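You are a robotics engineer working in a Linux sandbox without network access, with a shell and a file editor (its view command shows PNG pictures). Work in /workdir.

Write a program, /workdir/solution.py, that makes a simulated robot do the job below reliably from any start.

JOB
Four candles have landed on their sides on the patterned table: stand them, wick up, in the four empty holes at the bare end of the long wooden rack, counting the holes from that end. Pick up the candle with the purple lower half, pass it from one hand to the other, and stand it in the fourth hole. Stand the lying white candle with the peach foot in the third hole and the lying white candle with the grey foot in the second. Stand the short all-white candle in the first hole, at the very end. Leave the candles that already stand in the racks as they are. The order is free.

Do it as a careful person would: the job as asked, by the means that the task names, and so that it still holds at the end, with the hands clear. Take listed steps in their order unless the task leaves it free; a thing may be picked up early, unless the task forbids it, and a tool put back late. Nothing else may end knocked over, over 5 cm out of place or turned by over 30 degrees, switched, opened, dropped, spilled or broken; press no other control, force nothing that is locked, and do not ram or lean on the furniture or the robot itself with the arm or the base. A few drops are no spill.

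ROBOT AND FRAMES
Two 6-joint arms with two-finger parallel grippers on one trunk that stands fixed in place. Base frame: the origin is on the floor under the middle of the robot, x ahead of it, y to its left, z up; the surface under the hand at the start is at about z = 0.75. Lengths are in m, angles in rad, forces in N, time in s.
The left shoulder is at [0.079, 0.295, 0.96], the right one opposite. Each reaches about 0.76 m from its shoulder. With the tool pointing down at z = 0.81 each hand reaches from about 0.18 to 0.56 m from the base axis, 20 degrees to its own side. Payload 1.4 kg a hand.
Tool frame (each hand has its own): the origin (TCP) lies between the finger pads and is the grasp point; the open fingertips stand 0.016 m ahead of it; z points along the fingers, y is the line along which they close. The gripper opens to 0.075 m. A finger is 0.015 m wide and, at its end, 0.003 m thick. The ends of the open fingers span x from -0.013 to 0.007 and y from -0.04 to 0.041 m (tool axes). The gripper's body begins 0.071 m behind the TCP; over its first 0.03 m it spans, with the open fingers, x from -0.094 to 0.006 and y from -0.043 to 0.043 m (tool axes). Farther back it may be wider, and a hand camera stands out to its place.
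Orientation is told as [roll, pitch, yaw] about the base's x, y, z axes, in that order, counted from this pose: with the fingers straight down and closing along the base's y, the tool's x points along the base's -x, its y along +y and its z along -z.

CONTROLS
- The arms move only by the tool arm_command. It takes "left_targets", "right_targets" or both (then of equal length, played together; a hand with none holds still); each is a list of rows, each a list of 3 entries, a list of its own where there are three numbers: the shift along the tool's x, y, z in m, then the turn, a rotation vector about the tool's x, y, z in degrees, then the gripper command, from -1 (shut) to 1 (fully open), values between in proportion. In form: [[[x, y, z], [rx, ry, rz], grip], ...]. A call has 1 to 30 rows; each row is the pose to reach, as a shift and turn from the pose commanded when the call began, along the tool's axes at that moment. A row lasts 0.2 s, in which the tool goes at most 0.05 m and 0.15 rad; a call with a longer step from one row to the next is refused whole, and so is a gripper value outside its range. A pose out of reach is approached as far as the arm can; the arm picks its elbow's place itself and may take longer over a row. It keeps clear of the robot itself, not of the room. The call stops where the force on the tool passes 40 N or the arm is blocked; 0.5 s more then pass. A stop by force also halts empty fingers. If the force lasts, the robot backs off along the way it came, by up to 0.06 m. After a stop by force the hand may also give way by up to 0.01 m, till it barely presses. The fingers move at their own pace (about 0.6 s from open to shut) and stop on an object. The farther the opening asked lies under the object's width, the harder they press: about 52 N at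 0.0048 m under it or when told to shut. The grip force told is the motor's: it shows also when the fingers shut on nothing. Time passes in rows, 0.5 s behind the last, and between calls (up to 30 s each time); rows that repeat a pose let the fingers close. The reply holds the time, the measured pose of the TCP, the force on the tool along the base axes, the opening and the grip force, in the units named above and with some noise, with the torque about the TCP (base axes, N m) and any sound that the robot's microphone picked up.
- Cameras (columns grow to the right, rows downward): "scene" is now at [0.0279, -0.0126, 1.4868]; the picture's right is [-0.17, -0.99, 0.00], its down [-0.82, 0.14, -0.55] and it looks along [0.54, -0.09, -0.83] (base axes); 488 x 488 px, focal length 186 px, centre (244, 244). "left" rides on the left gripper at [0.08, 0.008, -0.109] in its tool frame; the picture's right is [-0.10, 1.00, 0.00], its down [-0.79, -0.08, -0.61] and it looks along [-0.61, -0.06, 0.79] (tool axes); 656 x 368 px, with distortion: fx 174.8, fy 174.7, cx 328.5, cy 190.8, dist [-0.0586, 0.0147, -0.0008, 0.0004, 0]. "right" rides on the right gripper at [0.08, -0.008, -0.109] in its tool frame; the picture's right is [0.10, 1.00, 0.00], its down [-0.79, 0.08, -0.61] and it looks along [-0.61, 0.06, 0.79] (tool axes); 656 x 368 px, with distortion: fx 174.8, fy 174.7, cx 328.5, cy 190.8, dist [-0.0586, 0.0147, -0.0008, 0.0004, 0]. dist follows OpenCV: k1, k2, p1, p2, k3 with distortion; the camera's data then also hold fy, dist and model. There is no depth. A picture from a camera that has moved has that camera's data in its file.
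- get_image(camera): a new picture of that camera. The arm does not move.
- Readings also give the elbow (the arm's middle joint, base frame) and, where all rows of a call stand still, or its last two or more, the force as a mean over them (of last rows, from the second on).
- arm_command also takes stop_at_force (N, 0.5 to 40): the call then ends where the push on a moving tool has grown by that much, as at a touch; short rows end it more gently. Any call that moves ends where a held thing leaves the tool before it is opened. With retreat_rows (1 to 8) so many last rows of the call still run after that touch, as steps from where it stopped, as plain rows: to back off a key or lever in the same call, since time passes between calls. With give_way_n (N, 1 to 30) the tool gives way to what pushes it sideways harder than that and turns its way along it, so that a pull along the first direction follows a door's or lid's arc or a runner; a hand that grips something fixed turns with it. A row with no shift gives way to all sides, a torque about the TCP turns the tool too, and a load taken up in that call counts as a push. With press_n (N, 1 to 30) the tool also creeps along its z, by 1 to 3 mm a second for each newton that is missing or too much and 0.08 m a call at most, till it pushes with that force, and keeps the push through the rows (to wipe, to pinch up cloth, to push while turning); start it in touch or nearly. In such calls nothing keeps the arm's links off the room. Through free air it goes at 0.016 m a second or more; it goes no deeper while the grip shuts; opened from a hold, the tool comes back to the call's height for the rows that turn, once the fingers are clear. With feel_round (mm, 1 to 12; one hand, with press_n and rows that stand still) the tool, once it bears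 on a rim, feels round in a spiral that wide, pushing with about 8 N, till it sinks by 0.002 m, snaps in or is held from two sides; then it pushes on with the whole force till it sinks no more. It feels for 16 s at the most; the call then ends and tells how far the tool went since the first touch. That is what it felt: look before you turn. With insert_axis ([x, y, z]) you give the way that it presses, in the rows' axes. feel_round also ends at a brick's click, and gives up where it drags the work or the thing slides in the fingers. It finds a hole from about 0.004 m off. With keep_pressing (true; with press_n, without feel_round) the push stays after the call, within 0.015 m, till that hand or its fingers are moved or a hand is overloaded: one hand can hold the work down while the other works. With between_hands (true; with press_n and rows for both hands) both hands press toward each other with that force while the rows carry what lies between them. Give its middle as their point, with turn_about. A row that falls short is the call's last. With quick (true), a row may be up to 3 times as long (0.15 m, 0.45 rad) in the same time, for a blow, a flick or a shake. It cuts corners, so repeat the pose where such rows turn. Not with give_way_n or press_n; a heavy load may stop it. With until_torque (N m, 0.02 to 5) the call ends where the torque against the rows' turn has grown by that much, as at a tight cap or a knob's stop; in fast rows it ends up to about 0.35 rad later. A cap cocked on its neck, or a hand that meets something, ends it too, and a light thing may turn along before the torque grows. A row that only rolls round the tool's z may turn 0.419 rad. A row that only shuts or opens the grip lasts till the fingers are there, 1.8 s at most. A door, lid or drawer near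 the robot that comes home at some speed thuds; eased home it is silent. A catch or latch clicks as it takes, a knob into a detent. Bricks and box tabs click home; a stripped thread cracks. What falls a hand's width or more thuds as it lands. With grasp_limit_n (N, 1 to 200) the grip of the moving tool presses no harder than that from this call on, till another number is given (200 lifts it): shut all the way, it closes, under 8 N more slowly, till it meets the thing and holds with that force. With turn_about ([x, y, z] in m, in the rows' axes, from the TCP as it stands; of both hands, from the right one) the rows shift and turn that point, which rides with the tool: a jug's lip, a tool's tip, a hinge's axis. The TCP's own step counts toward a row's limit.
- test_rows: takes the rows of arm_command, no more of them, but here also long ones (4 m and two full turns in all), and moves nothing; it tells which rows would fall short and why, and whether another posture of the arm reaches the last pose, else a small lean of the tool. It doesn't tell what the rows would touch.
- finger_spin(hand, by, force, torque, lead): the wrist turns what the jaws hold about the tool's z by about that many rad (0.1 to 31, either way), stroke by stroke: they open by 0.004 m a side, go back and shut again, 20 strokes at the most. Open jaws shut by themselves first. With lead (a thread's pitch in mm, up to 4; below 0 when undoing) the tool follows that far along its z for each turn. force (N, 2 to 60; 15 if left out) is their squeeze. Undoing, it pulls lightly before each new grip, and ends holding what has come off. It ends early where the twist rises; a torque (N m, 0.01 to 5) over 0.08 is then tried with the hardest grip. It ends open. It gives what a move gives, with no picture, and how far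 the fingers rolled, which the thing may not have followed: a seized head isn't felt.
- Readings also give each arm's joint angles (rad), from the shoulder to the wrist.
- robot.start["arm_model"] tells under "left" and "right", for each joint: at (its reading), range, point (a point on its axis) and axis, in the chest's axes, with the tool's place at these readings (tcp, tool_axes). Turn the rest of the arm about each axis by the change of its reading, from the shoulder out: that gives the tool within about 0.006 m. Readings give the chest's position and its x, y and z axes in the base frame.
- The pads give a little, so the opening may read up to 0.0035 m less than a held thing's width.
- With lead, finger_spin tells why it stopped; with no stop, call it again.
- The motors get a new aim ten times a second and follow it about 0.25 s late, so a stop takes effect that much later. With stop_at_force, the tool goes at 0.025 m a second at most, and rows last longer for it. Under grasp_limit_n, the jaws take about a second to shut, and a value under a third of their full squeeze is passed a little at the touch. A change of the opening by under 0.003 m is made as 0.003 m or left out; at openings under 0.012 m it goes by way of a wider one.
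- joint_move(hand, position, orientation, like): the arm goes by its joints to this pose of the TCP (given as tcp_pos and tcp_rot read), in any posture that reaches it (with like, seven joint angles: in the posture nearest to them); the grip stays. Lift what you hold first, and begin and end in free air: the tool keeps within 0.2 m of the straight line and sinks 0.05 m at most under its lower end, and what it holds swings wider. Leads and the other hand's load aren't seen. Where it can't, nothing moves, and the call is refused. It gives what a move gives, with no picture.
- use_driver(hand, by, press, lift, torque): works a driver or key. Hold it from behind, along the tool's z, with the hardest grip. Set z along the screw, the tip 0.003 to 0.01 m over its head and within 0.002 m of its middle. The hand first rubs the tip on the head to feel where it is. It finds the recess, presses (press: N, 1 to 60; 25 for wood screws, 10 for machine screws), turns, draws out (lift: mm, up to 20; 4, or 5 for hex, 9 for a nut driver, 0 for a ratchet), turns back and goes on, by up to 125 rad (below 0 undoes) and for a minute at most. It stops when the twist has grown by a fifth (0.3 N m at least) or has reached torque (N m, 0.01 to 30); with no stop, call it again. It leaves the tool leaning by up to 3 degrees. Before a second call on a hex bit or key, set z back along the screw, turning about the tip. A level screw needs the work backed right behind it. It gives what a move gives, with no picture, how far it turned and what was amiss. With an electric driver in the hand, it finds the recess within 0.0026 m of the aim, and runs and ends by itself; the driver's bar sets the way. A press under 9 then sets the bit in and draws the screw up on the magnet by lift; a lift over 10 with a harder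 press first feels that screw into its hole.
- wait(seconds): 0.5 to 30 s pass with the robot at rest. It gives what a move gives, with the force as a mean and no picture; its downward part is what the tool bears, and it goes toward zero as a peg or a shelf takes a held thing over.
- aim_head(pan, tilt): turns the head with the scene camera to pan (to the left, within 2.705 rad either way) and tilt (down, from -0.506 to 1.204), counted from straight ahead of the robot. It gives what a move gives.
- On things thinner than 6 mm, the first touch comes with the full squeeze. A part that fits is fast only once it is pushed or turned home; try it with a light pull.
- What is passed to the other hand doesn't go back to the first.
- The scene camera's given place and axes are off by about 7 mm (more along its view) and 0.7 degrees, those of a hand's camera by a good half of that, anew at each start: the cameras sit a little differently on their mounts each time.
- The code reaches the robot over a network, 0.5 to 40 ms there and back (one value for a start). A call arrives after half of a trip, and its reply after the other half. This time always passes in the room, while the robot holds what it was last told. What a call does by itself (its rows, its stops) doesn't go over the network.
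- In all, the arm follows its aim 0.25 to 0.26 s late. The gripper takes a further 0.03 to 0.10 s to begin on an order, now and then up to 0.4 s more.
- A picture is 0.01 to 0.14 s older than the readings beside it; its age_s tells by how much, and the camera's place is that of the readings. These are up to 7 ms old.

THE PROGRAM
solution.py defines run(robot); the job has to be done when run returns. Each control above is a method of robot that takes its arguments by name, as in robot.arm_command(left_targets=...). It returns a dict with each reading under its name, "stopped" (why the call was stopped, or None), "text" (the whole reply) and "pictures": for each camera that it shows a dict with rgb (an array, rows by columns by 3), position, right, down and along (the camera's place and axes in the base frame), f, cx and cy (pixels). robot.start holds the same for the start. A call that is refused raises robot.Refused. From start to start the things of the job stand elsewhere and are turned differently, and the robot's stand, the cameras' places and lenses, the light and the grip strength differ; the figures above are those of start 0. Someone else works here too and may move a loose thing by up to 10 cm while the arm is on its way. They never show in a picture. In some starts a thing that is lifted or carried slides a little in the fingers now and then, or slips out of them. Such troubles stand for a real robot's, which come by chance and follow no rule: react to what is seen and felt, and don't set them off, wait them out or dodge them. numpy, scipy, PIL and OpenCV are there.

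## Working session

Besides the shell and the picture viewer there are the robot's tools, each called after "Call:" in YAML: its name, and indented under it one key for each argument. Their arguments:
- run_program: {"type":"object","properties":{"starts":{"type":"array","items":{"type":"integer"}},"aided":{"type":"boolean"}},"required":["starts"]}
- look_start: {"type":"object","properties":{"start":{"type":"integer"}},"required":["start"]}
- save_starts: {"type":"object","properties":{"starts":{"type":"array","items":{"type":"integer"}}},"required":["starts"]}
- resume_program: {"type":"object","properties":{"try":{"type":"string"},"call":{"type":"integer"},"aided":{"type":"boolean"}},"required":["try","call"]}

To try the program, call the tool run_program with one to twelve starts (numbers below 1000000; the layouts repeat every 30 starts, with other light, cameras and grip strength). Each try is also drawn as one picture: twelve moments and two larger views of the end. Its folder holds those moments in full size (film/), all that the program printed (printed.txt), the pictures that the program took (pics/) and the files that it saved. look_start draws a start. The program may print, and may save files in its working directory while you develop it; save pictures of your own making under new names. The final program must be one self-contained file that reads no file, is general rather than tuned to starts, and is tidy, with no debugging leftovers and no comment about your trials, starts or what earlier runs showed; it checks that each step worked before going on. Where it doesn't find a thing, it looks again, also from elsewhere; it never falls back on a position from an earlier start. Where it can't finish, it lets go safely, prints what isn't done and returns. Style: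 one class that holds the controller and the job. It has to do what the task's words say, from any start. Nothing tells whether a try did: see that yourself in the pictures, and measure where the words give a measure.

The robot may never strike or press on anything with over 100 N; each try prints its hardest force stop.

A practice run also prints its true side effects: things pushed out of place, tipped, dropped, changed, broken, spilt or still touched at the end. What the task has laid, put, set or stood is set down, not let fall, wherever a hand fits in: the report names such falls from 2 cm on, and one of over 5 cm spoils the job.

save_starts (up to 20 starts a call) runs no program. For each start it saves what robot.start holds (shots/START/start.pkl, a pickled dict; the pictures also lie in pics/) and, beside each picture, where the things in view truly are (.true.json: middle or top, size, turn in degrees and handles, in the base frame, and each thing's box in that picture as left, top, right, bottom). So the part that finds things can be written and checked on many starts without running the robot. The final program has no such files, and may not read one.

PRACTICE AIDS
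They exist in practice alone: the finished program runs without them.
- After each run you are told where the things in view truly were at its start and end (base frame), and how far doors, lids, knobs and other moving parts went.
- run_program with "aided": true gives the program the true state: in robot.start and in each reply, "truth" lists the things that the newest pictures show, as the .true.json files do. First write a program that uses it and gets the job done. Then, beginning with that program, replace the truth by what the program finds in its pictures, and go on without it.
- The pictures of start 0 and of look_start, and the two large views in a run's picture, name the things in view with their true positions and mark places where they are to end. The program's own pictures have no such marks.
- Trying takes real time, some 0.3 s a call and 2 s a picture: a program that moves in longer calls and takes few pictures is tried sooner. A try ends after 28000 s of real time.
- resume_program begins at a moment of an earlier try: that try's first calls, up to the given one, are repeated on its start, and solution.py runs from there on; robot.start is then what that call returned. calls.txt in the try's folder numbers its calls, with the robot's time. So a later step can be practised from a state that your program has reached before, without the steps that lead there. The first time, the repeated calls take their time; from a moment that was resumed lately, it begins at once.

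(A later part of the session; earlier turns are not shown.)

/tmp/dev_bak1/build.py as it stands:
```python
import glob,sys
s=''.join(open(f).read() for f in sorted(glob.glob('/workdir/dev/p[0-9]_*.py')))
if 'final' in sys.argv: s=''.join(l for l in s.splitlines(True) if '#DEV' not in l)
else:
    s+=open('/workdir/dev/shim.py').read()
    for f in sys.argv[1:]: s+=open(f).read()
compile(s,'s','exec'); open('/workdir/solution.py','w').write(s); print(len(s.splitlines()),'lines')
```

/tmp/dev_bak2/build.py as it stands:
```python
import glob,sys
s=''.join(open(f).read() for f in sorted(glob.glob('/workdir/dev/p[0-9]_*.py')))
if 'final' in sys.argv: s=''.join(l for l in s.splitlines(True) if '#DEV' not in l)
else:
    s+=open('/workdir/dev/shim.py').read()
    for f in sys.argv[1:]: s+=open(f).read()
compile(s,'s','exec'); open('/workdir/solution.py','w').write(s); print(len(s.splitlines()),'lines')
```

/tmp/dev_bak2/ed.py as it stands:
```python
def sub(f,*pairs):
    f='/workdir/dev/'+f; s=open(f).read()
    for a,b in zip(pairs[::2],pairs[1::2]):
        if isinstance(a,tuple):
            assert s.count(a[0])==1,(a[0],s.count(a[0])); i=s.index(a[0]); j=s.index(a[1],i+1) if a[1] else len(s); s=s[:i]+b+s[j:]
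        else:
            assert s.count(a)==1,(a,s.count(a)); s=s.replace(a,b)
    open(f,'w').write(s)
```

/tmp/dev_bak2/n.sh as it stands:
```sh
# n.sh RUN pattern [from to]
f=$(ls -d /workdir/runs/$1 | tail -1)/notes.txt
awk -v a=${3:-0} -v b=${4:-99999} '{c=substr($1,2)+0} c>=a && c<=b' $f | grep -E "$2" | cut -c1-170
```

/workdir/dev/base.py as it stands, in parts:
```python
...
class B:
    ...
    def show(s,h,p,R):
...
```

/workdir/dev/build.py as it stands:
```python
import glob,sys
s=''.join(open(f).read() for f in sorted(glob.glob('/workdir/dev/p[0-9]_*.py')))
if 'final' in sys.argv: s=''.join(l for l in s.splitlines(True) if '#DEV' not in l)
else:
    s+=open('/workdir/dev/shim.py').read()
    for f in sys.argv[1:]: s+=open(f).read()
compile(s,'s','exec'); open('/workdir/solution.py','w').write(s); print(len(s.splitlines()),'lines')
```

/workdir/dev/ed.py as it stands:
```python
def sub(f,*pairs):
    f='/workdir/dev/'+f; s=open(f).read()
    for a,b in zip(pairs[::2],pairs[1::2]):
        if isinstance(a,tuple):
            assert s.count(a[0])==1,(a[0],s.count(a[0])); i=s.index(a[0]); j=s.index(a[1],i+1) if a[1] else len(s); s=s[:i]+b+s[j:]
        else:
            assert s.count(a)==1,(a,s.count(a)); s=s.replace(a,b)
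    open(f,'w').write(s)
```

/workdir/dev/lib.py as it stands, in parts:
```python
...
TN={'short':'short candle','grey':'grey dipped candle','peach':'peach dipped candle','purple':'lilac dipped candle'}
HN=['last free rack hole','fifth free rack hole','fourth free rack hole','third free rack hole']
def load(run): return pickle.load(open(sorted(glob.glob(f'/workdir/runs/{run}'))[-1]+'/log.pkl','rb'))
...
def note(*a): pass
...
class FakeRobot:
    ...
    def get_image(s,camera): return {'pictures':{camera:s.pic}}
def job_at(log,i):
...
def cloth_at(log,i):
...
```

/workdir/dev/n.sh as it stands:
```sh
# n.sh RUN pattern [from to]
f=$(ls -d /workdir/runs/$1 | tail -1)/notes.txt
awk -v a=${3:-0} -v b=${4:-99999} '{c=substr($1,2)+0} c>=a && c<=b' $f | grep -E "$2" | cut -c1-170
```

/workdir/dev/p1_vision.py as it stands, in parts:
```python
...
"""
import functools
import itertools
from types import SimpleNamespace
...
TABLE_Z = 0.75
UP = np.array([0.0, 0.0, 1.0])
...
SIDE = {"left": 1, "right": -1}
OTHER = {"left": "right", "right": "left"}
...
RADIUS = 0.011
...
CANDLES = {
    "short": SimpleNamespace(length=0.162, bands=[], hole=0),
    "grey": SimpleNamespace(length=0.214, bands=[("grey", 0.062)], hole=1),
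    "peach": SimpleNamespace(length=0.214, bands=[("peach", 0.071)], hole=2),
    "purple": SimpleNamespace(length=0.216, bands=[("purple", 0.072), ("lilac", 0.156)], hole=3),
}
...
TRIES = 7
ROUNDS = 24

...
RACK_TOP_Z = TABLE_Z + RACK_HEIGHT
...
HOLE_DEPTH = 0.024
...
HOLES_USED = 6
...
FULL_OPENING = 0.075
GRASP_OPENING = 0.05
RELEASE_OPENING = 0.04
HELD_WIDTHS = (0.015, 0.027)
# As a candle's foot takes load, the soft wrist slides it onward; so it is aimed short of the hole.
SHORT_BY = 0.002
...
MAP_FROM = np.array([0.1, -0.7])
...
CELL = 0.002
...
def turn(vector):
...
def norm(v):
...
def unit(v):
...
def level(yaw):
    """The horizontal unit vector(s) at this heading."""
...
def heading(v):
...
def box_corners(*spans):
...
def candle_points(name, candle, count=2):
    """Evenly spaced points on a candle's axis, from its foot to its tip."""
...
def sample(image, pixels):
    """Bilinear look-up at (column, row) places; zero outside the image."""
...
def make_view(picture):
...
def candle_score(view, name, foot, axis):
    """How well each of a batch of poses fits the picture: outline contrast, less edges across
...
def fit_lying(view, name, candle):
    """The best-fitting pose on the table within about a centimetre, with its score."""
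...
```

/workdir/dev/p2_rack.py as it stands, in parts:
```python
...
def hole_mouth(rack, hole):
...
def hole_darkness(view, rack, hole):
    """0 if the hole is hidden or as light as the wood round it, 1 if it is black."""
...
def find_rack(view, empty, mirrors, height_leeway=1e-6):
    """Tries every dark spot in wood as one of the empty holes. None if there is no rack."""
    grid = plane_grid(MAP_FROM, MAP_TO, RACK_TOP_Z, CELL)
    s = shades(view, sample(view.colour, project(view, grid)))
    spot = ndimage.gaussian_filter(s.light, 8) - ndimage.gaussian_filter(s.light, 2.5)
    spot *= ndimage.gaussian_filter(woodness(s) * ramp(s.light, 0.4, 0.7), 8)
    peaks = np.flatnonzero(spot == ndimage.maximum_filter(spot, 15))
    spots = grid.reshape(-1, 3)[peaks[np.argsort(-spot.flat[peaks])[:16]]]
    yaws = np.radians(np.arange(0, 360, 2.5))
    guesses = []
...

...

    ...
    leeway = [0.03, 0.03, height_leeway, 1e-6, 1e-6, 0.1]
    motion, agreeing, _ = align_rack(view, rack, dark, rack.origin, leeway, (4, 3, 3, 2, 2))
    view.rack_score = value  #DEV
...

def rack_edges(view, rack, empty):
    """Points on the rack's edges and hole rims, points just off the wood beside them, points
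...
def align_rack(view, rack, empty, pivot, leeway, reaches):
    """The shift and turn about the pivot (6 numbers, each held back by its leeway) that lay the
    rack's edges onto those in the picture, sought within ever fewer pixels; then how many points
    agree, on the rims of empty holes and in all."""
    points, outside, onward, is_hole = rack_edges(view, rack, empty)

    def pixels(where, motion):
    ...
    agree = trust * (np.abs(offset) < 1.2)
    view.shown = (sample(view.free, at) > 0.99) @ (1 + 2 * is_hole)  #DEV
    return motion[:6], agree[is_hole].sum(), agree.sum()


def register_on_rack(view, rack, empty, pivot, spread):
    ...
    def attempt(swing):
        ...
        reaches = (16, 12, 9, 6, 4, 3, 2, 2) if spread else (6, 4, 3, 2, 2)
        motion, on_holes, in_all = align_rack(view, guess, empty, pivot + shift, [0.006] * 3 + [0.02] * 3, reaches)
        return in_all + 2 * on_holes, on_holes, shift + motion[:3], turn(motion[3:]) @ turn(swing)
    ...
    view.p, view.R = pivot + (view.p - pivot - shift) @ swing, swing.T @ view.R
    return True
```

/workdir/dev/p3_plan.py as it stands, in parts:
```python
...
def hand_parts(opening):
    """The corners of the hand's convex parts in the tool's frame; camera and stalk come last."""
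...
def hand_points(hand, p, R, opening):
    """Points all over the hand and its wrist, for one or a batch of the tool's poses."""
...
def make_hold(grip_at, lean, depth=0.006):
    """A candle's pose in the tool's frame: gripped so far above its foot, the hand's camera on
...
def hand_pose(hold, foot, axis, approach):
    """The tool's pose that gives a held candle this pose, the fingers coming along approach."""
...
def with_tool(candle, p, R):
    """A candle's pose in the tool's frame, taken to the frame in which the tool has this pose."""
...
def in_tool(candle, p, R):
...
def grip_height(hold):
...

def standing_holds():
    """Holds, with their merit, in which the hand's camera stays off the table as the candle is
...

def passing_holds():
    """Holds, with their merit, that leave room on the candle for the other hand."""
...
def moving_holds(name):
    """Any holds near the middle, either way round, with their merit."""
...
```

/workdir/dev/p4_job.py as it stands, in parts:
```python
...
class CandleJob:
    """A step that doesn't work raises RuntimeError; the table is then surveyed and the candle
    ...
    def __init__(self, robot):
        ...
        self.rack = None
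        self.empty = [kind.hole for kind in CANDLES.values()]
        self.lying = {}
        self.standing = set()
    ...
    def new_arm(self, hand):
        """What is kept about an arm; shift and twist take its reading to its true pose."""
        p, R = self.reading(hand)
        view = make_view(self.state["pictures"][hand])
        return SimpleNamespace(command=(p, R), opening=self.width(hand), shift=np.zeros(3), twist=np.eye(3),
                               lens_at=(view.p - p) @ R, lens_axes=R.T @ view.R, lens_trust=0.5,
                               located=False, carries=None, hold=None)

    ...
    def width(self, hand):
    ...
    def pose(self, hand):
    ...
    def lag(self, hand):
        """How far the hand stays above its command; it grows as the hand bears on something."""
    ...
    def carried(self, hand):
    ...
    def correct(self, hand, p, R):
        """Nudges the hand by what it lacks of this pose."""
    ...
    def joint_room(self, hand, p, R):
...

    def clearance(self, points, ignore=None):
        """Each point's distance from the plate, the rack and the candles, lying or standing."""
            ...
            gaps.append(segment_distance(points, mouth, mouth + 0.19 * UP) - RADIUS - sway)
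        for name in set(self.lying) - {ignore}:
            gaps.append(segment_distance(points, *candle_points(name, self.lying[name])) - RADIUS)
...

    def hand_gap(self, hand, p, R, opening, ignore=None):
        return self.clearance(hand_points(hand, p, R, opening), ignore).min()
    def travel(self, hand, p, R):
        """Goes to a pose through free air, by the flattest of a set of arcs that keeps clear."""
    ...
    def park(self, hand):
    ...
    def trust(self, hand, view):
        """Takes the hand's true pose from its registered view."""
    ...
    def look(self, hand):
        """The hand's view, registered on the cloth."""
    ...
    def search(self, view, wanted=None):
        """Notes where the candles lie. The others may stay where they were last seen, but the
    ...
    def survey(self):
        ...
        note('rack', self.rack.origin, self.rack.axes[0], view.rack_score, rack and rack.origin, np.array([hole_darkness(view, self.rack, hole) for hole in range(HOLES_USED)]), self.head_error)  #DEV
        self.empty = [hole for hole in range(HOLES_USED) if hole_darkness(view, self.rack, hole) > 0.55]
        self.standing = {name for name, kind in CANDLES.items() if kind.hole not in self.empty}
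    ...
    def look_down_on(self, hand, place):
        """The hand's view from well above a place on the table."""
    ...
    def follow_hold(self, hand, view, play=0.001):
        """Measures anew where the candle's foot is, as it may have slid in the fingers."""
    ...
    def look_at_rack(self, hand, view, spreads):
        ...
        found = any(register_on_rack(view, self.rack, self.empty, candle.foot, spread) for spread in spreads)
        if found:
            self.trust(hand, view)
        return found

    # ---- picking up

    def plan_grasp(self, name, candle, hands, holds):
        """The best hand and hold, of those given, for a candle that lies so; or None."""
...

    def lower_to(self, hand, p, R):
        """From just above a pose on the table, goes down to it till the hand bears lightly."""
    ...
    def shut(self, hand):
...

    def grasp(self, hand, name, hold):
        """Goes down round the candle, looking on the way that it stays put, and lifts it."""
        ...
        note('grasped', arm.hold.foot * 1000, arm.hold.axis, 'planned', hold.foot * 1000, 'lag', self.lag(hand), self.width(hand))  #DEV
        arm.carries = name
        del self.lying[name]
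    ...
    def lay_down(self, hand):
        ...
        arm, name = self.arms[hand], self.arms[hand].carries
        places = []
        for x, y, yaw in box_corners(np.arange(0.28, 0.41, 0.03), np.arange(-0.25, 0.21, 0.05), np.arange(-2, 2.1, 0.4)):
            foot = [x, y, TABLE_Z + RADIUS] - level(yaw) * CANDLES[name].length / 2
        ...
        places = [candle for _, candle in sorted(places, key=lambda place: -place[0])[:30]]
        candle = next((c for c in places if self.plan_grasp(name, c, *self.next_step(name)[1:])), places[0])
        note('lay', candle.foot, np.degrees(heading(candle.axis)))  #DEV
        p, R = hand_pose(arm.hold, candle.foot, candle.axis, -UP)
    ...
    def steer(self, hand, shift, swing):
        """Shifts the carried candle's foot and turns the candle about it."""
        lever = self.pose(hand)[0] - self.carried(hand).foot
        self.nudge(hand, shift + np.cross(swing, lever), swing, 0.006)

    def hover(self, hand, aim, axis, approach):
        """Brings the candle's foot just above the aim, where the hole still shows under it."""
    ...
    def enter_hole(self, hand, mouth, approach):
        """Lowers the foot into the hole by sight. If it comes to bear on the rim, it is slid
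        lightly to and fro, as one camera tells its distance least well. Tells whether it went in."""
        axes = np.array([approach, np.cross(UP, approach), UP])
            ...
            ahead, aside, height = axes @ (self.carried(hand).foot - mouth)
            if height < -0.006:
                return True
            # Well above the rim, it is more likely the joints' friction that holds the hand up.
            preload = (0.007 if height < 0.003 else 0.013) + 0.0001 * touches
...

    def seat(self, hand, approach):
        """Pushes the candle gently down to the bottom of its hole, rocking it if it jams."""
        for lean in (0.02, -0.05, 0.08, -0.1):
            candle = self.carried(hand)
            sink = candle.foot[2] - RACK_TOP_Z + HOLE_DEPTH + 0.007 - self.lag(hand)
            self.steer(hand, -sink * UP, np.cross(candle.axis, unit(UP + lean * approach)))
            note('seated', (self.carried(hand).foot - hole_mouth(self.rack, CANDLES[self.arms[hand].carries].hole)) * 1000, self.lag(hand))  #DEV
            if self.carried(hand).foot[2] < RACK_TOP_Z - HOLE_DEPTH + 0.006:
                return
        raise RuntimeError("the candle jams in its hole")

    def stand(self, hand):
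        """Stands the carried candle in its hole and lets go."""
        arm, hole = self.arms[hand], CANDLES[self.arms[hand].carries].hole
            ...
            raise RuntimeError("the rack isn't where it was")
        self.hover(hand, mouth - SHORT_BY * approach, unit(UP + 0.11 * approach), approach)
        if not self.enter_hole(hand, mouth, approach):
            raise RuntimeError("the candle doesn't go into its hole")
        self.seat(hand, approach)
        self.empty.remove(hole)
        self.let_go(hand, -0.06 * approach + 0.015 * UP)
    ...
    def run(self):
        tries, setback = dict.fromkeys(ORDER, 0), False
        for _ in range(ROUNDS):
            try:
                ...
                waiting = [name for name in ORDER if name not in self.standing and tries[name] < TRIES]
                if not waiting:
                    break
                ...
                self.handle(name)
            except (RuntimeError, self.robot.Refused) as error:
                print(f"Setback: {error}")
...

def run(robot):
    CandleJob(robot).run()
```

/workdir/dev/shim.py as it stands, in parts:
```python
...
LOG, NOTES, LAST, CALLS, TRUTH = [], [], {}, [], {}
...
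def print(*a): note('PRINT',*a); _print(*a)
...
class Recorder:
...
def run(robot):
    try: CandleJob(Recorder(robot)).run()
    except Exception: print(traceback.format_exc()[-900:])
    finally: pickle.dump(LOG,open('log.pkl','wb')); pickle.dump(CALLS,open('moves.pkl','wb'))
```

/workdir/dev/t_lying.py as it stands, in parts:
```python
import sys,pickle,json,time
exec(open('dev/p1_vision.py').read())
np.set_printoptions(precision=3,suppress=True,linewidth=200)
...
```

```bash
cd /workdir/dev; cat > t_c.py <<'EOF'
exec(open('/workdir/dev/lib.py').read())
for run in sorted(sum((glob.glob(f'/workdir/runs/{r}') for r in sys.argv[1:]),[])):
    log=load(os.path.basename(run)); o=[]; g=[]
    for i,e in enumerate(log):
        tag=e['tag'][-1]; h=e['cam']
        if tag=='stand': anchor=e['job']['arms'][h]; second=None; o.append([0,0])
        if tag in('hover','enter_hole'):
            j=job_at(log,i); f=j.carried(h).foot; second=second or e['job']['arms'][h]
            for k,a in enumerate((anchor,second)):
                j.arms[h].shift,j.arms[h].twist=a.shift,a.twist; o[-1][k]=max(o[-1][k],round(1000*norm(j.carried(h).foot-f)))
        if e['tag'][-2:]==['grasp','look'] and e['r'][h+'_grip_width']<0.027 and i+1<len(log) and log[i+1]['job']['arms'][h].carries:
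            j=job_at(log,i); j.cloth=cloth_at(log,i); v=j.look(h); a=log[i+1]['job']['arms'][h]; c=with_tool(a.hold,*j.pose(h))
            s=np.arange(-0.1,0.0601,0.0005); sc=candle_score(v,a.carries,c.foot+s[:,None]*c.axis,c.axis+0*s[:,None]); near=abs(s)<0.008
            g.append(f'{a.carries[:2]} {sc[near].max():.2f}/{sc[~near].max():.2f}@{s[np.argmax(sc)]*1000:.0f}')
    print(run[-11:],o,' '.join(g))
EOF
python t_c.py '01[35]*'
```

```text
013_start12 [[7, 2], [14, 4], [6, 1], [14, 11]] sh -0.14/-0.14@-98 pe 0.00/-0.08@0 gr -0.33/-0.18@-98 pu -0.08/-0.11@-0
013_start19 [[14, 3]] sh -0.13/-0.10@-92
/013_start2 [[17, 7], [10, 4], [15, 8], [14, 7]] sh -0.09/-0.04@-70 pe 0.02/-0.07@0 gr -0.35/-0.20@-100 pu -0.08/-0.03@-14
/013_start3 [[20, 3], [18, 4], [16, 5], [12, 4]] sh -0.15/0.00@-86 pe 0.01/-0.09@0 gr -0.39/-0.11@-100 pu 0.00/-0.03@0
/013_start7 [[6, 3], [10, 4], [9, 5], [12, 7], [5, 3]] sh -0.16/-0.12@-89 pe 0.02/-0.08@0 gr -0.35/-0.17@-100 pu -0.01/-0.05@0 pu -0.07/-0.13@0
015_start12 [[7, 2], [14, 3], [63, 55]] sh -0.14/-0.13@-95 pe 0.00/-0.08@0 gr -0.30/0.02@-100
015_start19 [[14, 4], [7, 2], [11, 4], [6, 4]] sh -0.13/-0.12@-92 pe 0.03/-0.05@0 gr -0.35/-0.20@-98 pu -0.04/-0.08@0
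/015_start4 [[13, 3], [5, 3]] sh -0.04/0.05@-67 pu -0.09/-0.10@-4
/015_start5 [[6, 3], [13, 5], [7, 1], [7, 0], [4, 1], [7, 3]] sh -0.14/-0.09@-92 pe 0.00/-0.09@0 pe -0.04/-0.12@1 gr -0.35/-0.12@-100 gr -0.36/-0.06@-100 pu -0.08/-0.10@-0
/015_start6 [[8, 2], [29, 6], [28, 5], [19, 3]] sh -0.15/-0.12@-96 pe -0.01/-0.10@0 gr -0.38/-0.17@-97 pu -0.03/-0.06@-3
/015_start8 [[9, 3], [5, 2], [7, 3], [4, 3]] sh -0.15/-0.09@-92 pe -0.02/-0.12@0 gr -0.38/-0.15@-100 pu -0.04/-0.07@0
```

```bash
cd /workdir/dev; sed -n 296,304p p4_job.py; cat > e.py <<'EOF'
from ed import sub
sub('p1_vision.py',"GRASP_OPENING = 0.05\n","GRASP_OPENING = 0.05\nWEDGE_OPENING = 0.026\n")
sub('p2_rack.py',
"""    view.shown = (sample(view.free, at) > 0.99) @ (1 + 2 * is_hole)  #DEV
    return motion[:6], agree[is_hole].sum(), agree.sum()
""","""    return SimpleNamespace(shift=motion[:3], swing=turn(motion[3:6]), on_holes=agree @ is_hole,
                           agreeing=agree @ (1 + 2 * is_hole), shown=sample(view.free, at) @ (1 + 2 * is_hole))
""",
('''    """The shift and turn about the pivot (6 numbers''',"    points, outside"),
'''    """The shift and swing about the pivot (6 numbers, each held back by its leeway) that lay the
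    rack's edges onto those in the picture, sought within ever fewer pixels. With them, how many
    points agree on the rims of empty holes, and the weight of all that agree and all that show."""
''',
("    motion, agreeing, _ = align_rack","def rack_edges"),
"""    fit = align_rack(view, rack, dark, rack.origin, leeway, (4, 3, 3, 2, 2))
    view.rack_score = value  #DEV
    if value < 0.7 or fit.on_holes < 12:
        return None
    return SimpleNamespace(origin=rack.origin + fit.shift, axes=rack.axes @ fit.swing.T)


""",
("        motion, on_holes, in_all = align_rack","    return True"),
"""        fit = align_rack(view, guess, empty, pivot + shift, [0.006] * 3 + [0.02] * 3, reaches)
        fit.shift, fit.swing = shift + fit.shift, fit.swing @ turn(swing)
        return fit

    swings = np.vstack([np.zeros((1, 3))] + [box_corners(*[(-0.035, 0.035)] * 3)] * (spread > 0))
    fit = max(map(attempt, swings), key=lambda fit: fit.agreeing)
    view.match = round(fit.on_holes) * 1000 + round(fit.agreeing)  #DEV
    if fit.agreeing < max(0.65 * fit.shown, 70) or (spread and fit.on_holes < 8):
        return False
    view.p, view.R = pivot + (view.p - pivot - fit.shift) @ fit.swing, fit.swing.T @ view.R
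""")
sub('p3_plan.py',
("def standing_holds","def passing_holds"),
'''def standing_holds(lens_at):
    """Holds, with their merit, in which the hand's camera stays off the table as the candle is
    stood up and sees its foot; the steeper it looks down on the foot, the better."""
    holds = []
    for grip_at, lean in itertools.product(np.arange(0.056, 0.1, 0.003), range(6, 25, 3)):
        hold = make_hold(grip_at, lean)
        eye = lens_at - hold.foot
        if eye @ hold.axis > 0.029 and eye[0] > -0.002:
            holds.append((hold, 30 * eye @ hold.axis))
    return holds


''')
sub('p4_job.py',
'''make_view(self.state["pictures"][hand])''','''make_view(self.robot.get_image(camera=hand)["pictures"][hand])''',
"def clearance(self, points, ignore=None)","def clearance(self, points, ignore=())",
"set(self.lying) - {ignore}","set(self.lying) - set(ignore)",
"opening, ignore=None)","opening, ignore=())",
("    def plan_grasp","    def lower_to"),
'''    def plan_grasp(self, name, candle, holds, opening=GRASP_OPENING):
        """The best of each hand's holds for a candle that lies so; or None. Barely open, the
        fingers may wedge other lying candles aside."""
        plans = []
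        for hand in holds:
            for hold, merit in holds[hand]:
                p, R = hand_pose(hold, candle.foot, candle.axis, -UP)
                room = self.joint_room(hand, p + np.outer([-0.01, 0.04], UP), R).min()
                points = hand_points(hand, p + np.outer([0, 0.04], UP), R, opening)
                gap, firm_gap = (self.clearance(points, ignore).min() for ignore in ([name], self.lying))
                if room > 0.03 and (firm_gap if opening == WEDGE_OPENING else gap) > 0.003:
                    merit += 3 * min(room, 0.1) + 100 * min(gap, 0.008) + 0.2 * room + SIDE[hand] * p[1]
                    plans.append(SimpleNamespace(hand=hand, hold=hold, opening=opening, merit=merit))
                    plans[-1].info = (round(room, 2), round(gap, 3), round(grip_height(hold), 3), np.degrees(np.arcsin(-hold.axis[2])).round(), opening)  #DEV
        return max(plans, key=lambda plan: plan.merit, default=None)

    def next_step(self, name):
        """What has to be done with a candle once it is picked up, and each hand's holds for that."""
        if name == "purple" and not self.receiver:
            return self.pass_over, {hand: passing_holds() for hand in SIDE}
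        hands = [self.receiver] if name == "purple" else SIDE
        return self.stand, {hand: standing_holds(self.arms[hand].lens_at) for hand in hands}

    def plan_pick(self, name):
        """How to pick a candle up and what to do with it; one that lies awkwardly is only laid
        better. None if it isn't found or no hand can get at it."""
        step, holds = self.next_step(name)
        choices = (step, holds), (self.lay_down, dict.fromkeys(holds, moving_holds(name)))
        for opening, (action, holds) in itertools.product((GRASP_OPENING, WEDGE_OPENING), choices):
            plan = name in self.lying and self.plan_grasp(name, self.lying[name], holds, opening)
            if plan:
                note('plan', name, plan.hand, action.__name__, plan.info)  #DEV
                plan.action = action
                return plan
        return None

    def handle(self, name):
        """Has a hand look at a candle from above, pick it up and take its next step. Where the
        candle isn't seen, the hands look from other places."""
        lookouts = [(hand, np.array([0.28, side * y])) for hand, side in SIDE.items() for y in (0.05, 0.28)]
        looked = set()
        for _ in range(8):
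            plan = self.plan_pick(name)
            if plan and plan.hand in looked:
                self.park(OTHER[plan.hand])
                self.grasp(plan.hand, name, plan.hold, plan.opening)
                return plan.action(plan.hand)
            if plan:
                hand, place = plan.hand, candle_points(name, self.lying[name]).mean(0)
                looked.add(hand)
            elif lookouts:
                hand, place = lookouts.pop(0)
            else:
                break
            self.park(OTHER[hand])
            self.search(self.look_down_on(hand, place), name)
        raise RuntimeError(f"the {name} candle isn't found within reach")

''',
("    def grasp(self","        arm.carries = name"),
'''    def grasp(self, hand, name, hold, opening):
        """Goes down round the candle, looking on the way that it stays put, and lifts it."""
        arm, candle = self.arms[hand], self.lying[name]
        arm.opening = opening
        self.travel(hand, *hand_pose(hold, candle.foot + 0.04 * UP, candle.axis, -UP))
        for _ in range(5):
            seen = fit_lying(self.look(hand), name, candle)
            note('locate', (seen.foot - candle.foot) * 1000, np.degrees(heading(seen.axis)), seen.score)  #DEV
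            moved = norm(candle_points(name, seen) - candle_points(name, candle)).max()
            if moved > 0.008 or seen.score < 0.4 * candle.score:
                raise RuntimeError("the candle isn't where it was")
            p, R = hand_pose(hold, seen.foot, seen.axis, -UP)
            if abs((self.pose(hand)[0] - p) @ R[:, 1]) < (opening / 2 - RADIUS) / 2:
                break
            self.correct(hand, p + 0.028 * UP, R)
        self.lower_to(hand, p, R)
        self.shut(hand)

        # The fingers have centred the candle, which still lies on the table.
        view, (p, R) = self.look(hand), self.pose(hand)
        axis = unit(np.cross(UP, R[:, 1]) * (np.cross(UP, R[:, 1]) @ seen.axis))
        below = p + np.cross(axis, R[:, 1]) * (TABLE_Z + RADIUS - p[2]) / np.cross(axis, R[:, 1])[2]
        arm.hold = meant = in_tool(SimpleNamespace(foot=below + (seen.foot - below) @ axis * axis, axis=axis), p, R)
        traced = abs(meant.foot[0] - 0.06) > 0.035 or self.follow_hold(hand, view, 0.003)
        note('grasped', arm.hold.foot * 1000, arm.hold.axis, 'planned', hold.foot * 1000, 'lag', self.lag(hand), self.width(hand), norm(p - below), norm(arm.hold.foot - meant.foot))  #DEV
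        if not traced or norm(arm.hold.foot - meant.foot) > 0.012 or norm(p - below) > 0.014:
            raise RuntimeError("the candle isn't held as meant")
''',
"self.plan_grasp(name, c, *self.next_step(name)[1:])","self.plan_grasp(name, c, self.next_step(name)[1])",
# drift guard
'''        if found:
            self.trust(hand, view)
        return found
''','''        if found:
            self.trust(hand, view)
            self.drift = self.drift + self.carried(hand).foot - candle.foot
        return found
''',
("    def seat","    def stand"),
'''    def seat(self, hand, approach):
        """Lowers the candle to the bottom of its hole, rocking it if it jams."""
        bottom = RACK_TOP_Z - HOLE_DEPTH
        sink = self.carried(hand).foot[2] - bottom + 0.001
        for lean in (0.03, 0, -0.04, 0.08, -0.1, 0):
            self.steer(hand, -sink * UP, np.cross(self.carried(hand).axis, unit(UP + lean * approach)))
            note('seated', (self.carried(hand).foot - hole_mouth(self.rack, CANDLES[self.arms[hand].carries].hole)) * 1000, self.lag(hand))  #DEV
            if self.carried(hand).foot[2] < bottom + 0.005:
                return
            sink = 0.003
        raise RuntimeError("the candle jams in its hole")

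''')
EOF
python e.py; grep -n "def stand" -A22 p4_job.py | head -5
```

```text
        """How to pick a candle up and what to do with it; one that lies awkwardly is only laid
        better. None if it isn't found or no hand can get at it."""
        step, hands, holds = self.next_step(name)
        for action, choices in ((step, holds), (self.lay_down, moving_holds(name))):
            plan = name in self.lying and self.plan_grasp(name, self.lying[name], hands, choices)
            if plan:
                note('plan', name, plan.hand, action.__name__, plan.info)  #DEV
                return SimpleNamespace(hand=plan.hand, hold=plan.hold, action=action)
        return None
541:    def stand(self, hand):
542-        """Stands the carried candle in its hole and lets go."""
543-        arm, hole = self.arms[hand], CANDLES[self.arms[hand].carries].hole
544-        mouth = hole_mouth(self.rack, hole)
545-        approach = self.plan_approach(hand, mouth)
```

```bash
cd /workdir/dev; cat > e.py <<'EOF'
from ed import sub
sub('p1_vision.py',"import functools\n","import contextlib\nimport functools\n")
sub('p4_job.py',
"            self.drift = self.drift + self.carried(hand).foot - candle.foot\n",
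"            self.arms[hand].drift += self.carried(hand).foot - candle.foot\n",
"located=False, carries=None, hold=None)","drift=np.zeros(3), located=False, carries=None, hold=None)",
'''        """What is kept about an arm; shift and twist take its reading to its true pose."""
''','''        """What is kept about an arm. Shift and twist take its reading to its true pose; drift
        sums up by how much the sight of the rack has corrected that."""
''',
'''        lever = self.pose(hand)[0] - self.carried(hand).foot
''','''        arm, lever = self.arms[hand], self.pose(hand)[0] - self.carried(hand).foot
        if norm(arm.drift) > 0.018:
            arm.shift = arm.shift - arm.drift
            raise RuntimeError("the rack doesn't stay put")
''',
'''        self.hover(hand, mouth - SHORT_BY''','''        arm.drift = np.zeros(3)
        self.untried.discard(hole)
        self.hover(hand, mouth - SHORT_BY''',
'''        self.empty = [kind.hole for kind in CANDLES.values()]
''','''        self.untried = {kind.hole for kind in CANDLES.values()}
        self.empty = set(self.untried)
''',
"self.empty = [hole for hole in range(HOLES_USED) if hole_darkness(view, self.rack, hole) > 0.55]",
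"self.empty = self.untried | {hole for hole in range(HOLES_USED) if hole_darkness(view, self.rack, hole) > 0.52}",
("        places = []\n        for x, y, yaw","        note('lay'"),
'''
        def merit(candle):
            line, (p, R) = candle_points(name, candle, 15), hand_pose(arm.hold, candle.foot, candle.axis, -UP)
            room = min(self.joint_room(hand, p + np.outer([0, 0.04], UP), R).min(), 0.08)
            gaps = min(self.clearance(line).min(), 0.035) + min(self.hand_gap(hand, p, R, RELEASE_OPENING), 0.015)
            bare = sample(self.cloth[0], (line[:, :2] - MAP_FROM) / CELL)[:, 3].mean()
            return 100 * room + 500 * gaps + 3 * bare - abs(heading(candle.axis)) - 2 * norm(line[7, :2] - [0.33, 0])

        grid = box_corners(np.arange(0.28, 0.41, 0.03), np.arange(-0.25, 0.21, 0.05), np.arange(-2, 2.1, 0.4))
        places = [SimpleNamespace(foot=[x, y, TABLE_Z + RADIUS] - level(yaw) * CANDLES[name].length / 2, axis=level(yaw))
                  for x, y, yaw in grid]
        places = sorted(places, key=merit, reverse=True)[:12]
        candle = next((c for c in places if self.plan_grasp(name, c, self.next_step(name)[1])), places[0])
''',
'''        self.look(hand)
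        self.lower_to(hand, p, R)
        self.let_go''','''        with contextlib.suppress(RuntimeError):
            self.look(hand)
        self.lower_to(hand, p, R)
        self.let_go''',
"for _ in range(ROUNDS):","for rounds_left in range(ROUNDS, 0, -1):",
"if not waiting:","if not waiting or rounds_left < 4:",
"except (RuntimeError, self.robot.Refused)","except (RuntimeError, ValueError, self.robot.Refused)",
"""        if not self.enter_hole(hand, mouth, approach):
            raise RuntimeError("the candle doesn't go into its hole")
""","""        self.enter_hole(hand, mouth, approach)
""",
"""            if height < -0.006:
                return True
""","""            if height < -0.006:
                return
""",
"""        return False

    def learn""","""        raise RuntimeError("the candle doesn't go into its hole")

    def learn""",
" least well. Tells whether it went in."," least well.",
)
sub('p1_vision.py',"ROUNDS = 24","ROUNDS = 28")
sub('shim.py',"""    try: CandleJob(Recorder(robot)).run()
""","""    try:
        job=CandleJob(Recorder(robot))
        if robot.start['time_s']>1: resume(job)
        if 'prepare' in globals(): prepare(job)
        job.run()
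""",
"def run(robot):","""def resume(job):
    job.state=job.robot.aim_head(pan=0,tilt=0.72); job.robot.get_image(camera='scene')
    for n,k in CANDLES.items():
        if TN[n] in TRUTH and TRUTH[TN[n]]['centre'][2]>0.84: job.untried.discard(k.hole); job.empty.discard(k.hole)
    job.empty.add(5)
def run(robot):""")
EOF
python e.py; cat > t_c.py <<'EOF'
exec(open('/workdir/dev/lib.py').read())
from scipy.spatial import cKDTree
def dense(op):
    rng=np.random.default_rng(0); return np.vstack([rng.dirichlet(np.ones(len(p))*0.12,4000)@p for p in hand_parts(op)])
axis, across = unit(np.array([1.0, 0.0, 0.36])), np.array([0.0, 1.0, 0.0])
ap={hand: unit(np.cross(across, axis) - 1.4 * side * across) for hand, side in SIDE.items()}
for gl in(-15,-3):
  for g in(0.09,0.086,0.082,0.078):
    o=[]
    for lean in(19,22,25):
        p,R=hand_pose(make_hold(0.033,gl),np.zeros(3),axis,ap['right']); q,Q=hand_pose(make_hold(g,lean,0.002),np.zeros(3),axis,ap['left'])
        h=make_hold(g,lean,0.002); e=np.array([0.08,0,-0.109])-h.foot
        o.append([round(1000*cKDTree(p+dense(a)@R.T).query(q+dense(b)@Q.T)[0].min()) for a,b in((0.022,0.05),(0.04,0.022))]+[round(e[0]*1000),round(e@h.axis*1000)])
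    print(gl,g,o)
EOF
python t_c.py
```

```text
-15 0.09 [[16, 25, -4, 50], [16, 25, -3, 57], [16, 25, -1, 64]]
-15 0.086 [[13, 22, -1, 46], [13, 22, 1, 53], [13, 22, 3, 60]]
-15 0.082 [[10, 19, 3, 42], [10, 19, 5, 49], [10, 19, 7, 56]]
-15 0.078 [[7, 16, 7, 38], [6, 17, 8, 45], [6, 17, 10, 52]]
-3 0.09 [[7, 18, -4, 50], [7, 18, -3, 57], [7, 19, -1, 64]]
-3 0.086 [[4, 16, -1, 46], [4, 16, 1, 53], [4, 17, 3, 60]]
-3 0.082 [[2, 14, 3, 42], [2, 14, 5, 49], [2, 14, 7, 56]]
-3 0.078 [[0, 11, 7, 38], [0, 12, 8, 45], [0, 12, 10, 52]]
```

```bash
cd /workdir; python dev/build.py; sed -n 76,82p runs/015_start4/calls.txt | cut -c1-80
```

```text
1487 lines
76 101.0 s arm_command
77 103.0 s arm_command
78 108.0 s arm_command
79 108.0 s get_image
80 120.8 s arm_command
81 120.8 s get_image
82 130.9 s arm_command
```

Call:
resume_program:
  try: "015_start4"
  call: 78
  aided: true

```text
start 4: the program ran to its end; ended at 327 s after 223 calls; force stops 0; side effects: none; picture: runs/016_start4/film.png
truly, at the start (base frame, m): lilac dipped candle middle [0.383, -0.15, 0.761], turned 90.0 degrees; third free rack hole top [0.482, 0.068, 0.773], turned 90.0 degrees; drying block middle [1.587, -1.065, 0.823], turned 86.0 degrees; peach dipped candle middle [0.349, 0.167, 0.761], turned 90.0 degrees; fourth free rack hole top [0.512, 0.018, 0.773], turned 90.0 degrees; grey dipped candle middle [0.349, 0.067, 0.761], turned 90.0 degrees; fifth free rack hole top [0.482, -0.032, 0.773], turned 90.0 degrees; short candle middle [0.357, -0.05, 0.761], turned 90.0 degrees; last free rack hole top [0.512, -0.082, 0.773], turned 90.0 degrees; gold dot candle middle [0.512, 0.118, 0.886], turned -150.0 degrees; mint dipped candle middle [0.499, 0.231, 0.875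], turned 161.0 degrees; dotted candle middle [0.475, 0.267, 0.875], turned 159.0 degrees; end drying rack middle [0.498, 0.15, 0.773], turned 90.0 degrees; copper painted candle middle [0.497, 0.297, 0.876], turned 160.0 degrees; cloud pattern candle middle [0.472, 0.339, 0.875], turned 157.0 degrees; spotted candle middle [0.498, 0.364, 0.878], turned 159.0 degrees
truly, at the end (base frame, m): lilac dipped candle middle [0.482, 0.069, 0.886], turned -166.0 degrees; third free rack hole top [0.482, 0.068, 0.773], turned 90.0 degrees; drying block middle [1.587, -1.065, 0.823], turned 86.0 degrees; peach dipped candle middle [0.508, 0.007, 0.886], turned 83.0 degrees; fourth free rack hole top [0.512, 0.018, 0.773], turned 90.0 degrees; grey dipped candle middle [0.494, -0.034, 0.886], turned 149.0 degrees; fifth free rack hole top [0.482, -0.032, 0.773], turned 90.0 degrees; short candle middle [0.513, -0.081, 0.86], turned -37.0 degrees; last free rack hole top [0.512, -0.082, 0.773], turned 90.0 degrees; paint brush middle [0.402, 0.516, 0.809], turned -43.0 degrees; mobile phone middle [0.185, 0.468, 0.754], turned 92.0 degrees; paint brush middle [0.397, 0.528, 0.804], turned -45.0 degrees; plastic pot middle [0.394, 0.377, 0.775], turned 90.0 degrees; ribbed glass middle [0.315, 0.597, 0.806], turned 90.0 degrees; cloud pattern candle middle [0.473, 0.338, 0.875], turned 157.0 degrees; fir sprig candle middle [0.495, 0.453, 0.879], turned 156.0 degrees
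```

```bash
cd /workdir; sh dev/n.sh 016_start4 'PRINT|plan |locate|grasped|seated' | cut -c1-150; cat > dev/tilt.py <<'EOF'
exec(open('/workdir/dev/lib.py').read())
# final state: tilt and offset of each candle from its hole, shift of the rack's end
for run in sorted(sum((glob.glob(f'/workdir/runs/{r}') for r in sys.argv[1:]),[])):
    log=load(os.path.basename(run)); T={}; F={}
    for e in log:
        for t in e['truth'] or []: T[t['name']]=t; F.setdefault(t['name'],t)
    print(run[-11:],[(T[TN[n]]['tilt'],round(1000*norm(np.subtract(T[TN[n]]['centre'],T[HN[k.hole]]['top'])[:2]))) for n,k in CANDLES.items()],'rack',round(1000*norm(np.subtract(T[HN[0]]['top'],F[HN[0]]['top']))))
EOF
python dev/tilt.py '01[2-6]*'
```

```text
c9 p1 plan peach left stand (0.570 -0.006 0.083 15.000 0.026)
c11 p2 plan peach left stand (0.560 -0.006 0.080 15.000 0.026)
c13 p3 locate [0.440 -0.009 0.000] -1.215 0.281
c15 p4 locate [0.436 -0.010 0.000] -1.314 0.283
c17 p5 locate [0.637 -0.016 0.000] -1.412 0.292
c19 p6 locate [0.934 -0.026 0.000] -1.610 0.274
c21 p7 locate [0.933 -0.208 0.000] -1.510 0.293
c26 p8 grasped [74.5 0.6 24.9] [-0.966 0.000 -0.258] planned [75.7 0.0 26.5] lag 0.005 0.021 0.005 0.001
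c114 p53 seated [7.3 -2.4 -17.6] 0.015
c115 p53 seated [10.5 -3.2 -18.1] 0.018
c116 p53 seated [10.7 -3.4 -21.3] 0.017
c120 p54 plan grey left lay_down (0.810 0.037 0.086 0.000 0.050)
c122 p55 plan grey left lay_down (0.800 0.036 0.086 0.000 0.050)
c124 p56 locate [1.8 0.2 0.0] 0.443 0.384
c128 p57 grasped [84.3 0.8 4.7] [-1.000 0.000 -0.008] planned [85.6 0.0 6.0] lag 0.006 0.021 0.004 0.001
c137 p59 plan grey right stand (0.330 0.009 0.089 24.000 0.050)
c139 p60 plan grey right stand (0.340 0.009 0.092 24.000 0.050)
c141 p61 locate [4.1 0.4 0.0] -0.320 0.281
c145 p62 grasped [80.5 0.0 43.3] [-0.909 -0.000 -0.417] planned [81.6 0.0 42.9] lag 0.009 0.021 0.006 0.001
c170 p74 seated [-1.2 1.0 -23.9] 0.004
c174 p75 plan purple right pass_over (0.600 0.009 0.033 -15.000 0.050)
c176 p76 plan purple right pass_over (0.620 0.011 0.033 -15.000 0.050)
c178 p77 locate [-2.4 0.2 0.0] -0.407 0.239
c182 p78 grasped [29.7 0.0 -1.9] [-0.965 -0.000 0.261] planned [33.4 0.0 -2.7] lag 0.008 0.021 0.006 0.004
c219 p94 seated [-0.2 -1.0 -24.4] 0.003
/012_start0 [(0, 1), (0, 1), (0, 1), (0, 2)] rack 4
/012_start1 [(0, 1), (0, 1), (0, 2), (0, 1)] rack 2
/012_start7 [(0, 1), (0, 1), (0, 1), (0, 1)] rack 6
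013_start12 [(0, 1), (0, 1), (0, 1), (0, 1)] rack 6
013_start19 [(0, 1), (90, 167), (90, 222), (90, 241)] rack 2
/013_start2 [(0, 1), (0, 1), (0, 1), (0, 1)] rack 3
/013_start3 [(0, 1), (0, 1), (0, 1), (0, 1)] rack 0
/013_start7 [(0, 0), (0, 1), (0, 1), (0, 1)] rack 2
015_start12 [(0, 0), (81, 248), (0, 1), (90, 271)] rack 99
015_start19 [(0, 1), (0, 1), (0, 1), (0, 1)] rack 6
/015_start4 [(0, 1), (90, 207), (90, 210), (0, 1)] rack 0
/015_start5 [(0, 1), (0, 1), (0, 1), (0, 0)] rack 8
/015_start6 [(0, 1), (0, 1), (0, 1), (0, 1)] rack 2
/015_start8 [(0, 1), (0, 0), (0, 0), (0, 1)] rack 19
/016_start4 [(0, 1), (7, 12), (7, 12), (0, 1)] rack 0
```

```bash
cd /workdir; sh dev/n.sh 016_start4 'ins|held|touch' 26 116 | awk '/ins/{s=$4" "$5" "$6" t"$8" n"$11" lag"$13" e"$15" "$16" "$17" "$19; if(!h)print s} /held/{h=1; print s,"h",$4,$5} /touch/{print}' ; sh dev/n.sh 016_start4 'ins|travel' 164 172; python - <<'EOF'
import pickle,numpy as np
m=pickle.load(open('/workdir/runs/016_start4/moves.pkl','rb'))
for i in list(range(112,119))+list(range(167,173)):
    n,kw,r=m[i]
    if n=='arm_command':
        h=list(kw)[0].split('_')[0]; print(i+1,h,r[h+'_tcp_pos'],r[h+'_tcp_rot'],r[h+'_grip_width'],len(kw[h+'_targets']))
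EOF
```

```text
[-10.3 -1.3 22.1] t[7.5 n55265 lag-3 e[-6.6 1.0 1.6] 14
[-2.4 -2.2 15.5] t[6.4 n56248 lag0 e[-5.9 0.9 0.3] 13
[1.3 -0.8 15.2] t[5.8 n54238 lag3 e[-5.3 1.2 0.1] 12
[-1.2 1.1 9.7] t[5.8 n56267 lag2 e[-5.7 0.8 -0.4] 12
[-1.2 1.1 9.7] t[5.8 n56262 lag2 e[-5.8 0.7 -0.4] 12
[-1.2 1.1 9.7] t[5.8 n56262 lag2 e[-5.8 0.7 -0.4] 12 h 0 0
[-0.8 0.8 5.9] t[5.7 n56264 lag2 e[-6.7 1.5 -0.2] 12 h 0 0
[-1.2 1.1 3.1] t[5.7 n58288 lag2 e[-6.0 0.7 0.1] 12 h 0 0
[-1.2 1.0 -0.8] t[5.8 n47260 lag1 e[-5.7 0.6 0.1] 13 h 0 0
[-1.2 0.4 -1.7] t[5.7 n48263 lag3 e[-6.1 1.1 0.2] 12 h 1.779 0
[0.8 -0.9 -2.1] t[5.2 n48261 lag5 e[-5.9 0.6 -0.1] 12 h 3.842 0
[2.3 -1.7 -2.3] t[4.8 n47262 lag8 e[-6.3 1.3 -0.2] 11 h 6.722 0
[2.3 -1.7 -2.3] t[4.6 n48264 lag9 e[-5.7 0.7 -0.2] 11 h 7.094 1
c52 p21 touch -9.759
[2.3 -1.7 -2.3] t[4.6 n48265 lag9 e[-5.7 0.7 -0.2] 11 h 7.094 2
[2.3 -1.6 -2.3] t[4.3 n48265 lag9 e[-6.2 1.2 -0.1] 11 h 7.095 3
[2.3 -1.6 -2.3] t[4.2 n48265 lag9 e[-5.5 0.5 -0.1] 11 h 7.398 4
[2.2 -1.5 -2.3] t[4.0 n48268 lag9 e[-6.0 0.9 -0.1] 10 h 7.299 5
[2.1 -1.4 -2.3] t[3.8 n47267 lag9 e[-6.4 1.2 -1.1] 10 h 7.400 6
[1.8 -1.0 -2.3] t[3.6 n48268 lag9 e[-6.1 0.9 -1.0] 10 h 7.803 7
[0.0 -0.3 -1.9] t[3.5 n47266 lag10 e[-6.1 1.2 -0.6] 10 h 8.106 8
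[0.0 -0.3 -1.9] t[3.5 n47267 lag9 e[-6.2 1.2 -0.6] 10 h 7.800 9
[-2.1 0.2 -1.5] t[3.4 n47269 lag10 e[-5.4 0.9 -0.2] 10 h 8.404 10
[-2.3 0.2 -1.4] t[3.4 n47270 lag9 e[-5.6 0.9 -0.1] 10 h 7.900 11
[-3.7 0.7 -1.2] t[3.4 n48272 lag10 e[-6.0 1.4 -0.9] 10 h 8.300 12
[-3.7 0.7 -1.2] t[3.4 n48273 lag10 e[-6.0 1.4 -0.9] 10 h 7.999 13
[-3.7 0.7 -1.2] t[3.4 n48273 lag10 e[-6.0 1.4 -0.9] 10 h 8.200 14
[-3.6 0.6 -1.2] t[3.8 n48271 lag10 e[-6.2 0.7 -1.0] 10 h 8.089 15
c79 p35 touch -6.459
[-3.6 0.6 -1.2] t[3.8 n47268 lag10 e[-6.2 0.7 -1.0] 10 h 8.089 16
[-0.6 -0.1 -1.8] t[3.9 n47270 lag10 e[-6.0 0.7 -0.6] 10 h 8.297 17
[3.7 -0.5 -2.8] t[4.1 n47266 lag9 e[-6.3 1.2 -0.6] 10 h 7.350 18
[3.8 -0.5 -2.8] t[4.1 n48270 lag11 e[-6.2 1.2 -0.6] 10 h 8.801 19
[3.8 -0.5 -2.8] t[4.1 n48269 lag11 e[-6.2 1.2 -0.6] 10 h 8.800 20
[3.8 -0.5 -2.8] t[4.1 n48269 lag11 e[-6.2 1.2 -0.6] 10 h 9.399 21
[3.8 -0.5 -2.6] t[3.5 n47268 lag11 e[-6.3 1.0 -0.3] 10 h 9.305 22
[1.1 -0.5 -2.0] t[3.4 n48272 lag11 e[-6.3 1.4 -0.7] 10 h 9.506 23
[-2.9 0.4 -1.3] t[3.3 n48274 lag12 e[-6.5 1.3 -1.0] 9 h 10.002 24
[-5.6 1.6 -0.9] t[3.2 n48276 lag12 e[-6.2 1.4 -0.6] 10 h 9.996 25
[-5.6 1.6 -0.9] t[3.2 n48277 lag11 e[-6.3 1.5 -0.6] 10 h 9.400 26
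[-5.6 1.6 -0.9] t[3.2 n48275 lag11 e[-6.3 1.4 -0.6] 10 h 9.400 27
[-5.6 1.5 -0.9] t[3.5 n48274 lag12 e[-5.7 1.0 -0.7] 10 h 9.694 28
[-4.9 1.1 -1.1] t[3.8 n47271 lag11 e[-6.4 0.9 -0.9] 10 h 9.492 29
c106 p49 touch -5.913
[-4.5 0.7 -1.2] t[3.8 n48273 lag11 e[-6.0 1.6 -0.9] 10 h 9.492 30
[-1.0 -0.8 -1.7] t[3.8 n48270 lag12 e[-5.5 0.7 -0.4] 10 h 9.546 31
[3.3 -1.2 -2.8] t[3.9 n48269 lag11 e[-6.0 0.4 -0.6] 10 h 8.450 32
[4.7 -1.0 -7.6] t[4.3 n48273 lag8 e[-6.0 1.2 -0.4] 11 h 3.153 32
c165 p72 ins [-1.3 -0.3 -2.4] tilt [6.3 0.3] n 47283 lag 3 err [-0.010 -0.654 -0.559] truetilt 6
c167 p73 ins [-0.8 0.2 -5.6] tilt [6.1 0.3] n 48302 lag 3 err [0.1 -1.2 -0.8] truetilt 6
c169 p74 ins [-0.1 0.2 -7.7] tilt [6.1 0.3] n 48303 lag 3 err [-0.1 -1.3 -0.9] truetilt 6
c172 p74 travel right [0.250 -0.450 1.000] [0.000 0.000 0.030] 0.010 gap 0.041 stray 0.003
114 left [0.5186, 0.0177, 0.8571] [-0.014, -1.269, -0.191] 0.0207 3
115 left [0.5183, 0.0181, 0.8564] [-0.044, -1.314, -0.157] 0.0207 1
116 left [0.5158, 0.0179, 0.853] [-0.021, -1.347, -0.176] 0.0207 1
117 left [0.5151, 0.0185, 0.8503] [0.0, -1.337, -0.195] 0.0397 2
118 left [0.4546, 0.0357, 0.8459] [0.103, -1.295, -0.306] 0.0397 7
119 left [0.2494, 0.4267, 0.9959] [0.011, 0.014, 0.005] 0.0747 21
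168 right [0.4841, -0.0286, 0.8882] [0.045, -1.054, 0.079] 0.0207 1
170 right [0.476, -0.0283, 0.8721] [0.044, -1.129, 0.084] 0.0207 4
171 right [0.476, -0.0281, 0.8726] [0.045, -1.129, 0.084] 0.0397 2
172 right [0.421, -0.0327, 0.8823] [0.04, -1.136, 0.084] 0.0397 7
173 right [0.2474, -0.4726, 1.0053] [0.039, -0.026, 0.003] 0.0749 22
```

```bash
cd /workdir; cat > dev/t_c.py <<'EOF'
exec(open('/workdir/dev/lib.py').read())
log=load(sys.argv[1]); last={}
for i,e in enumerate(log):
    for t in e['truth'] or []:
        if t['name'].split()[0] in sys.argv[2:] and abs(last.get(t['name'],99)-t['tilt'])>=2 : print(i,e['tag'][-1],t['name'],t['tilt'],t['centre']); last[t['name']]=t['tilt']
EOF
python dev/t_c.py 016_start4 peach grey
```

```text
0 find_the_rack peach dipped candle 90 [0.349, 0.169, 0.761]
0 find_the_rack grey dipped candle 90 [0.35, 0.147, 0.761]
9 stand peach dipped candle 22 [0.476, 0.017, 0.969]
10 hover peach dipped candle 14 [0.523, 0.013, 0.929]
12 hover peach dipped candle 12 [0.53, 0.014, 0.924]
25 enter_hole peach dipped candle 10 [0.528, 0.016, 0.907]
54 survey peach dipped candle 0 [0.512, 0.018, 0.886]
63 stand grey dipped candle 16 [0.438, -0.032, 0.967]
64 hover grey dipped candle 6 [0.486, -0.031, 0.933]
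75 survey grey dipped candle 0 [0.483, -0.032, 0.886]
79 look grey dipped candle 8 [0.487, -0.019, 0.886]
82 look peach dipped candle 4 [0.512, 0.011, 0.886]
83 look peach dipped candle 6 [0.509, 0.008, 0.886]
```

```bash
cd /workdir; sh dev/n.sh 016_start4 'meeting|travel|offer|taker|passed' 182 200; grep -h -A1 meeting runs/01[35]*/notes.txt | cut -c1-120 | grep travel
```

```text
c183 p78 meeting [0.300 0.000 0.820]
c183 p78 travel right [0.326 -0.005 0.833] [-0.035 -0.050 0.120] 2.349 gap -0.016 stray 0.010
c184 p78 travel left [0.372 0.050 0.884] [-0.070 -0.050 0.070] 1.026 gap -0.007 stray 0.005
c187 p80 offer [0.5 1.0 -7.0] 0.227
c187 p80 taker at [-6.3 30.4 33.7]
c189 p81 offer [0.000 -0.000 -0.250] 0.229
c189 p81 taker at [-10.5 26.6 12.0]
c191 p82 offer [0.0 -0.3 -1.8] 0.216
c191 p82 taker at [-3.5 2.3 3.5]
c193 p82 passed [82.6 1.2 35.9] [-0.928 -0.001 -0.373] planned [82.7 0.0 35.6] [-0.927 0.000 -0.375]
c195 p82 travel right [0.250 -0.450 1.000] [0.035 0.000 0.120] 0.226 gap 0.016 stray 0.003
c197 p83 travel left [0.443 0.097 0.945] [-0.070 -0.050 0.120] 1.565 gap -0.009 stray 0.013
c121 p50 travel right [0.306 -0.044 0.862] [-0.070 0.050 0.120] 2.017 gap -0.006 stray 0.011
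c176 p76 travel right [0.332 -0.008 0.861] [-0.070 0.050 0.120] 1.428 gap -0.002 stray 0.011
c150 p60 travel right [0.326 -0.085 0.863] [-0.035 -0.050 0.120] 1.156 gap -0.013 stray 0.010
c125 p52 travel right [0.308 0.037 0.863] [-0.070 0.050 0.120] 1.717 gap -0.008 stray 0.011
c128 p53 travel right [0.308 -0.005 0.864] [-0.035 -0.050 0.120] 1.487 gap -0.009 stray 0.012
c169 p71 travel right [0.328 -0.045 0.864] [-0.070 0.050 0.120] 1.512 gap -0.008 stray 0.011
c167 p65 travel right [0.328 -0.044 0.863] [-0.070 0.050 0.120] 1.404 gap 0.001 stray 0.010
c125 p52 travel right [0.305 -0.006 0.864] [-0.070 0.050 0.120] 1.477 gap -0.005 stray 0.011
c152 p61 travel right [0.331 -0.044 0.864] [-0.035 -0.050 0.120] 1.659 gap -0.021 stray 0.012
```

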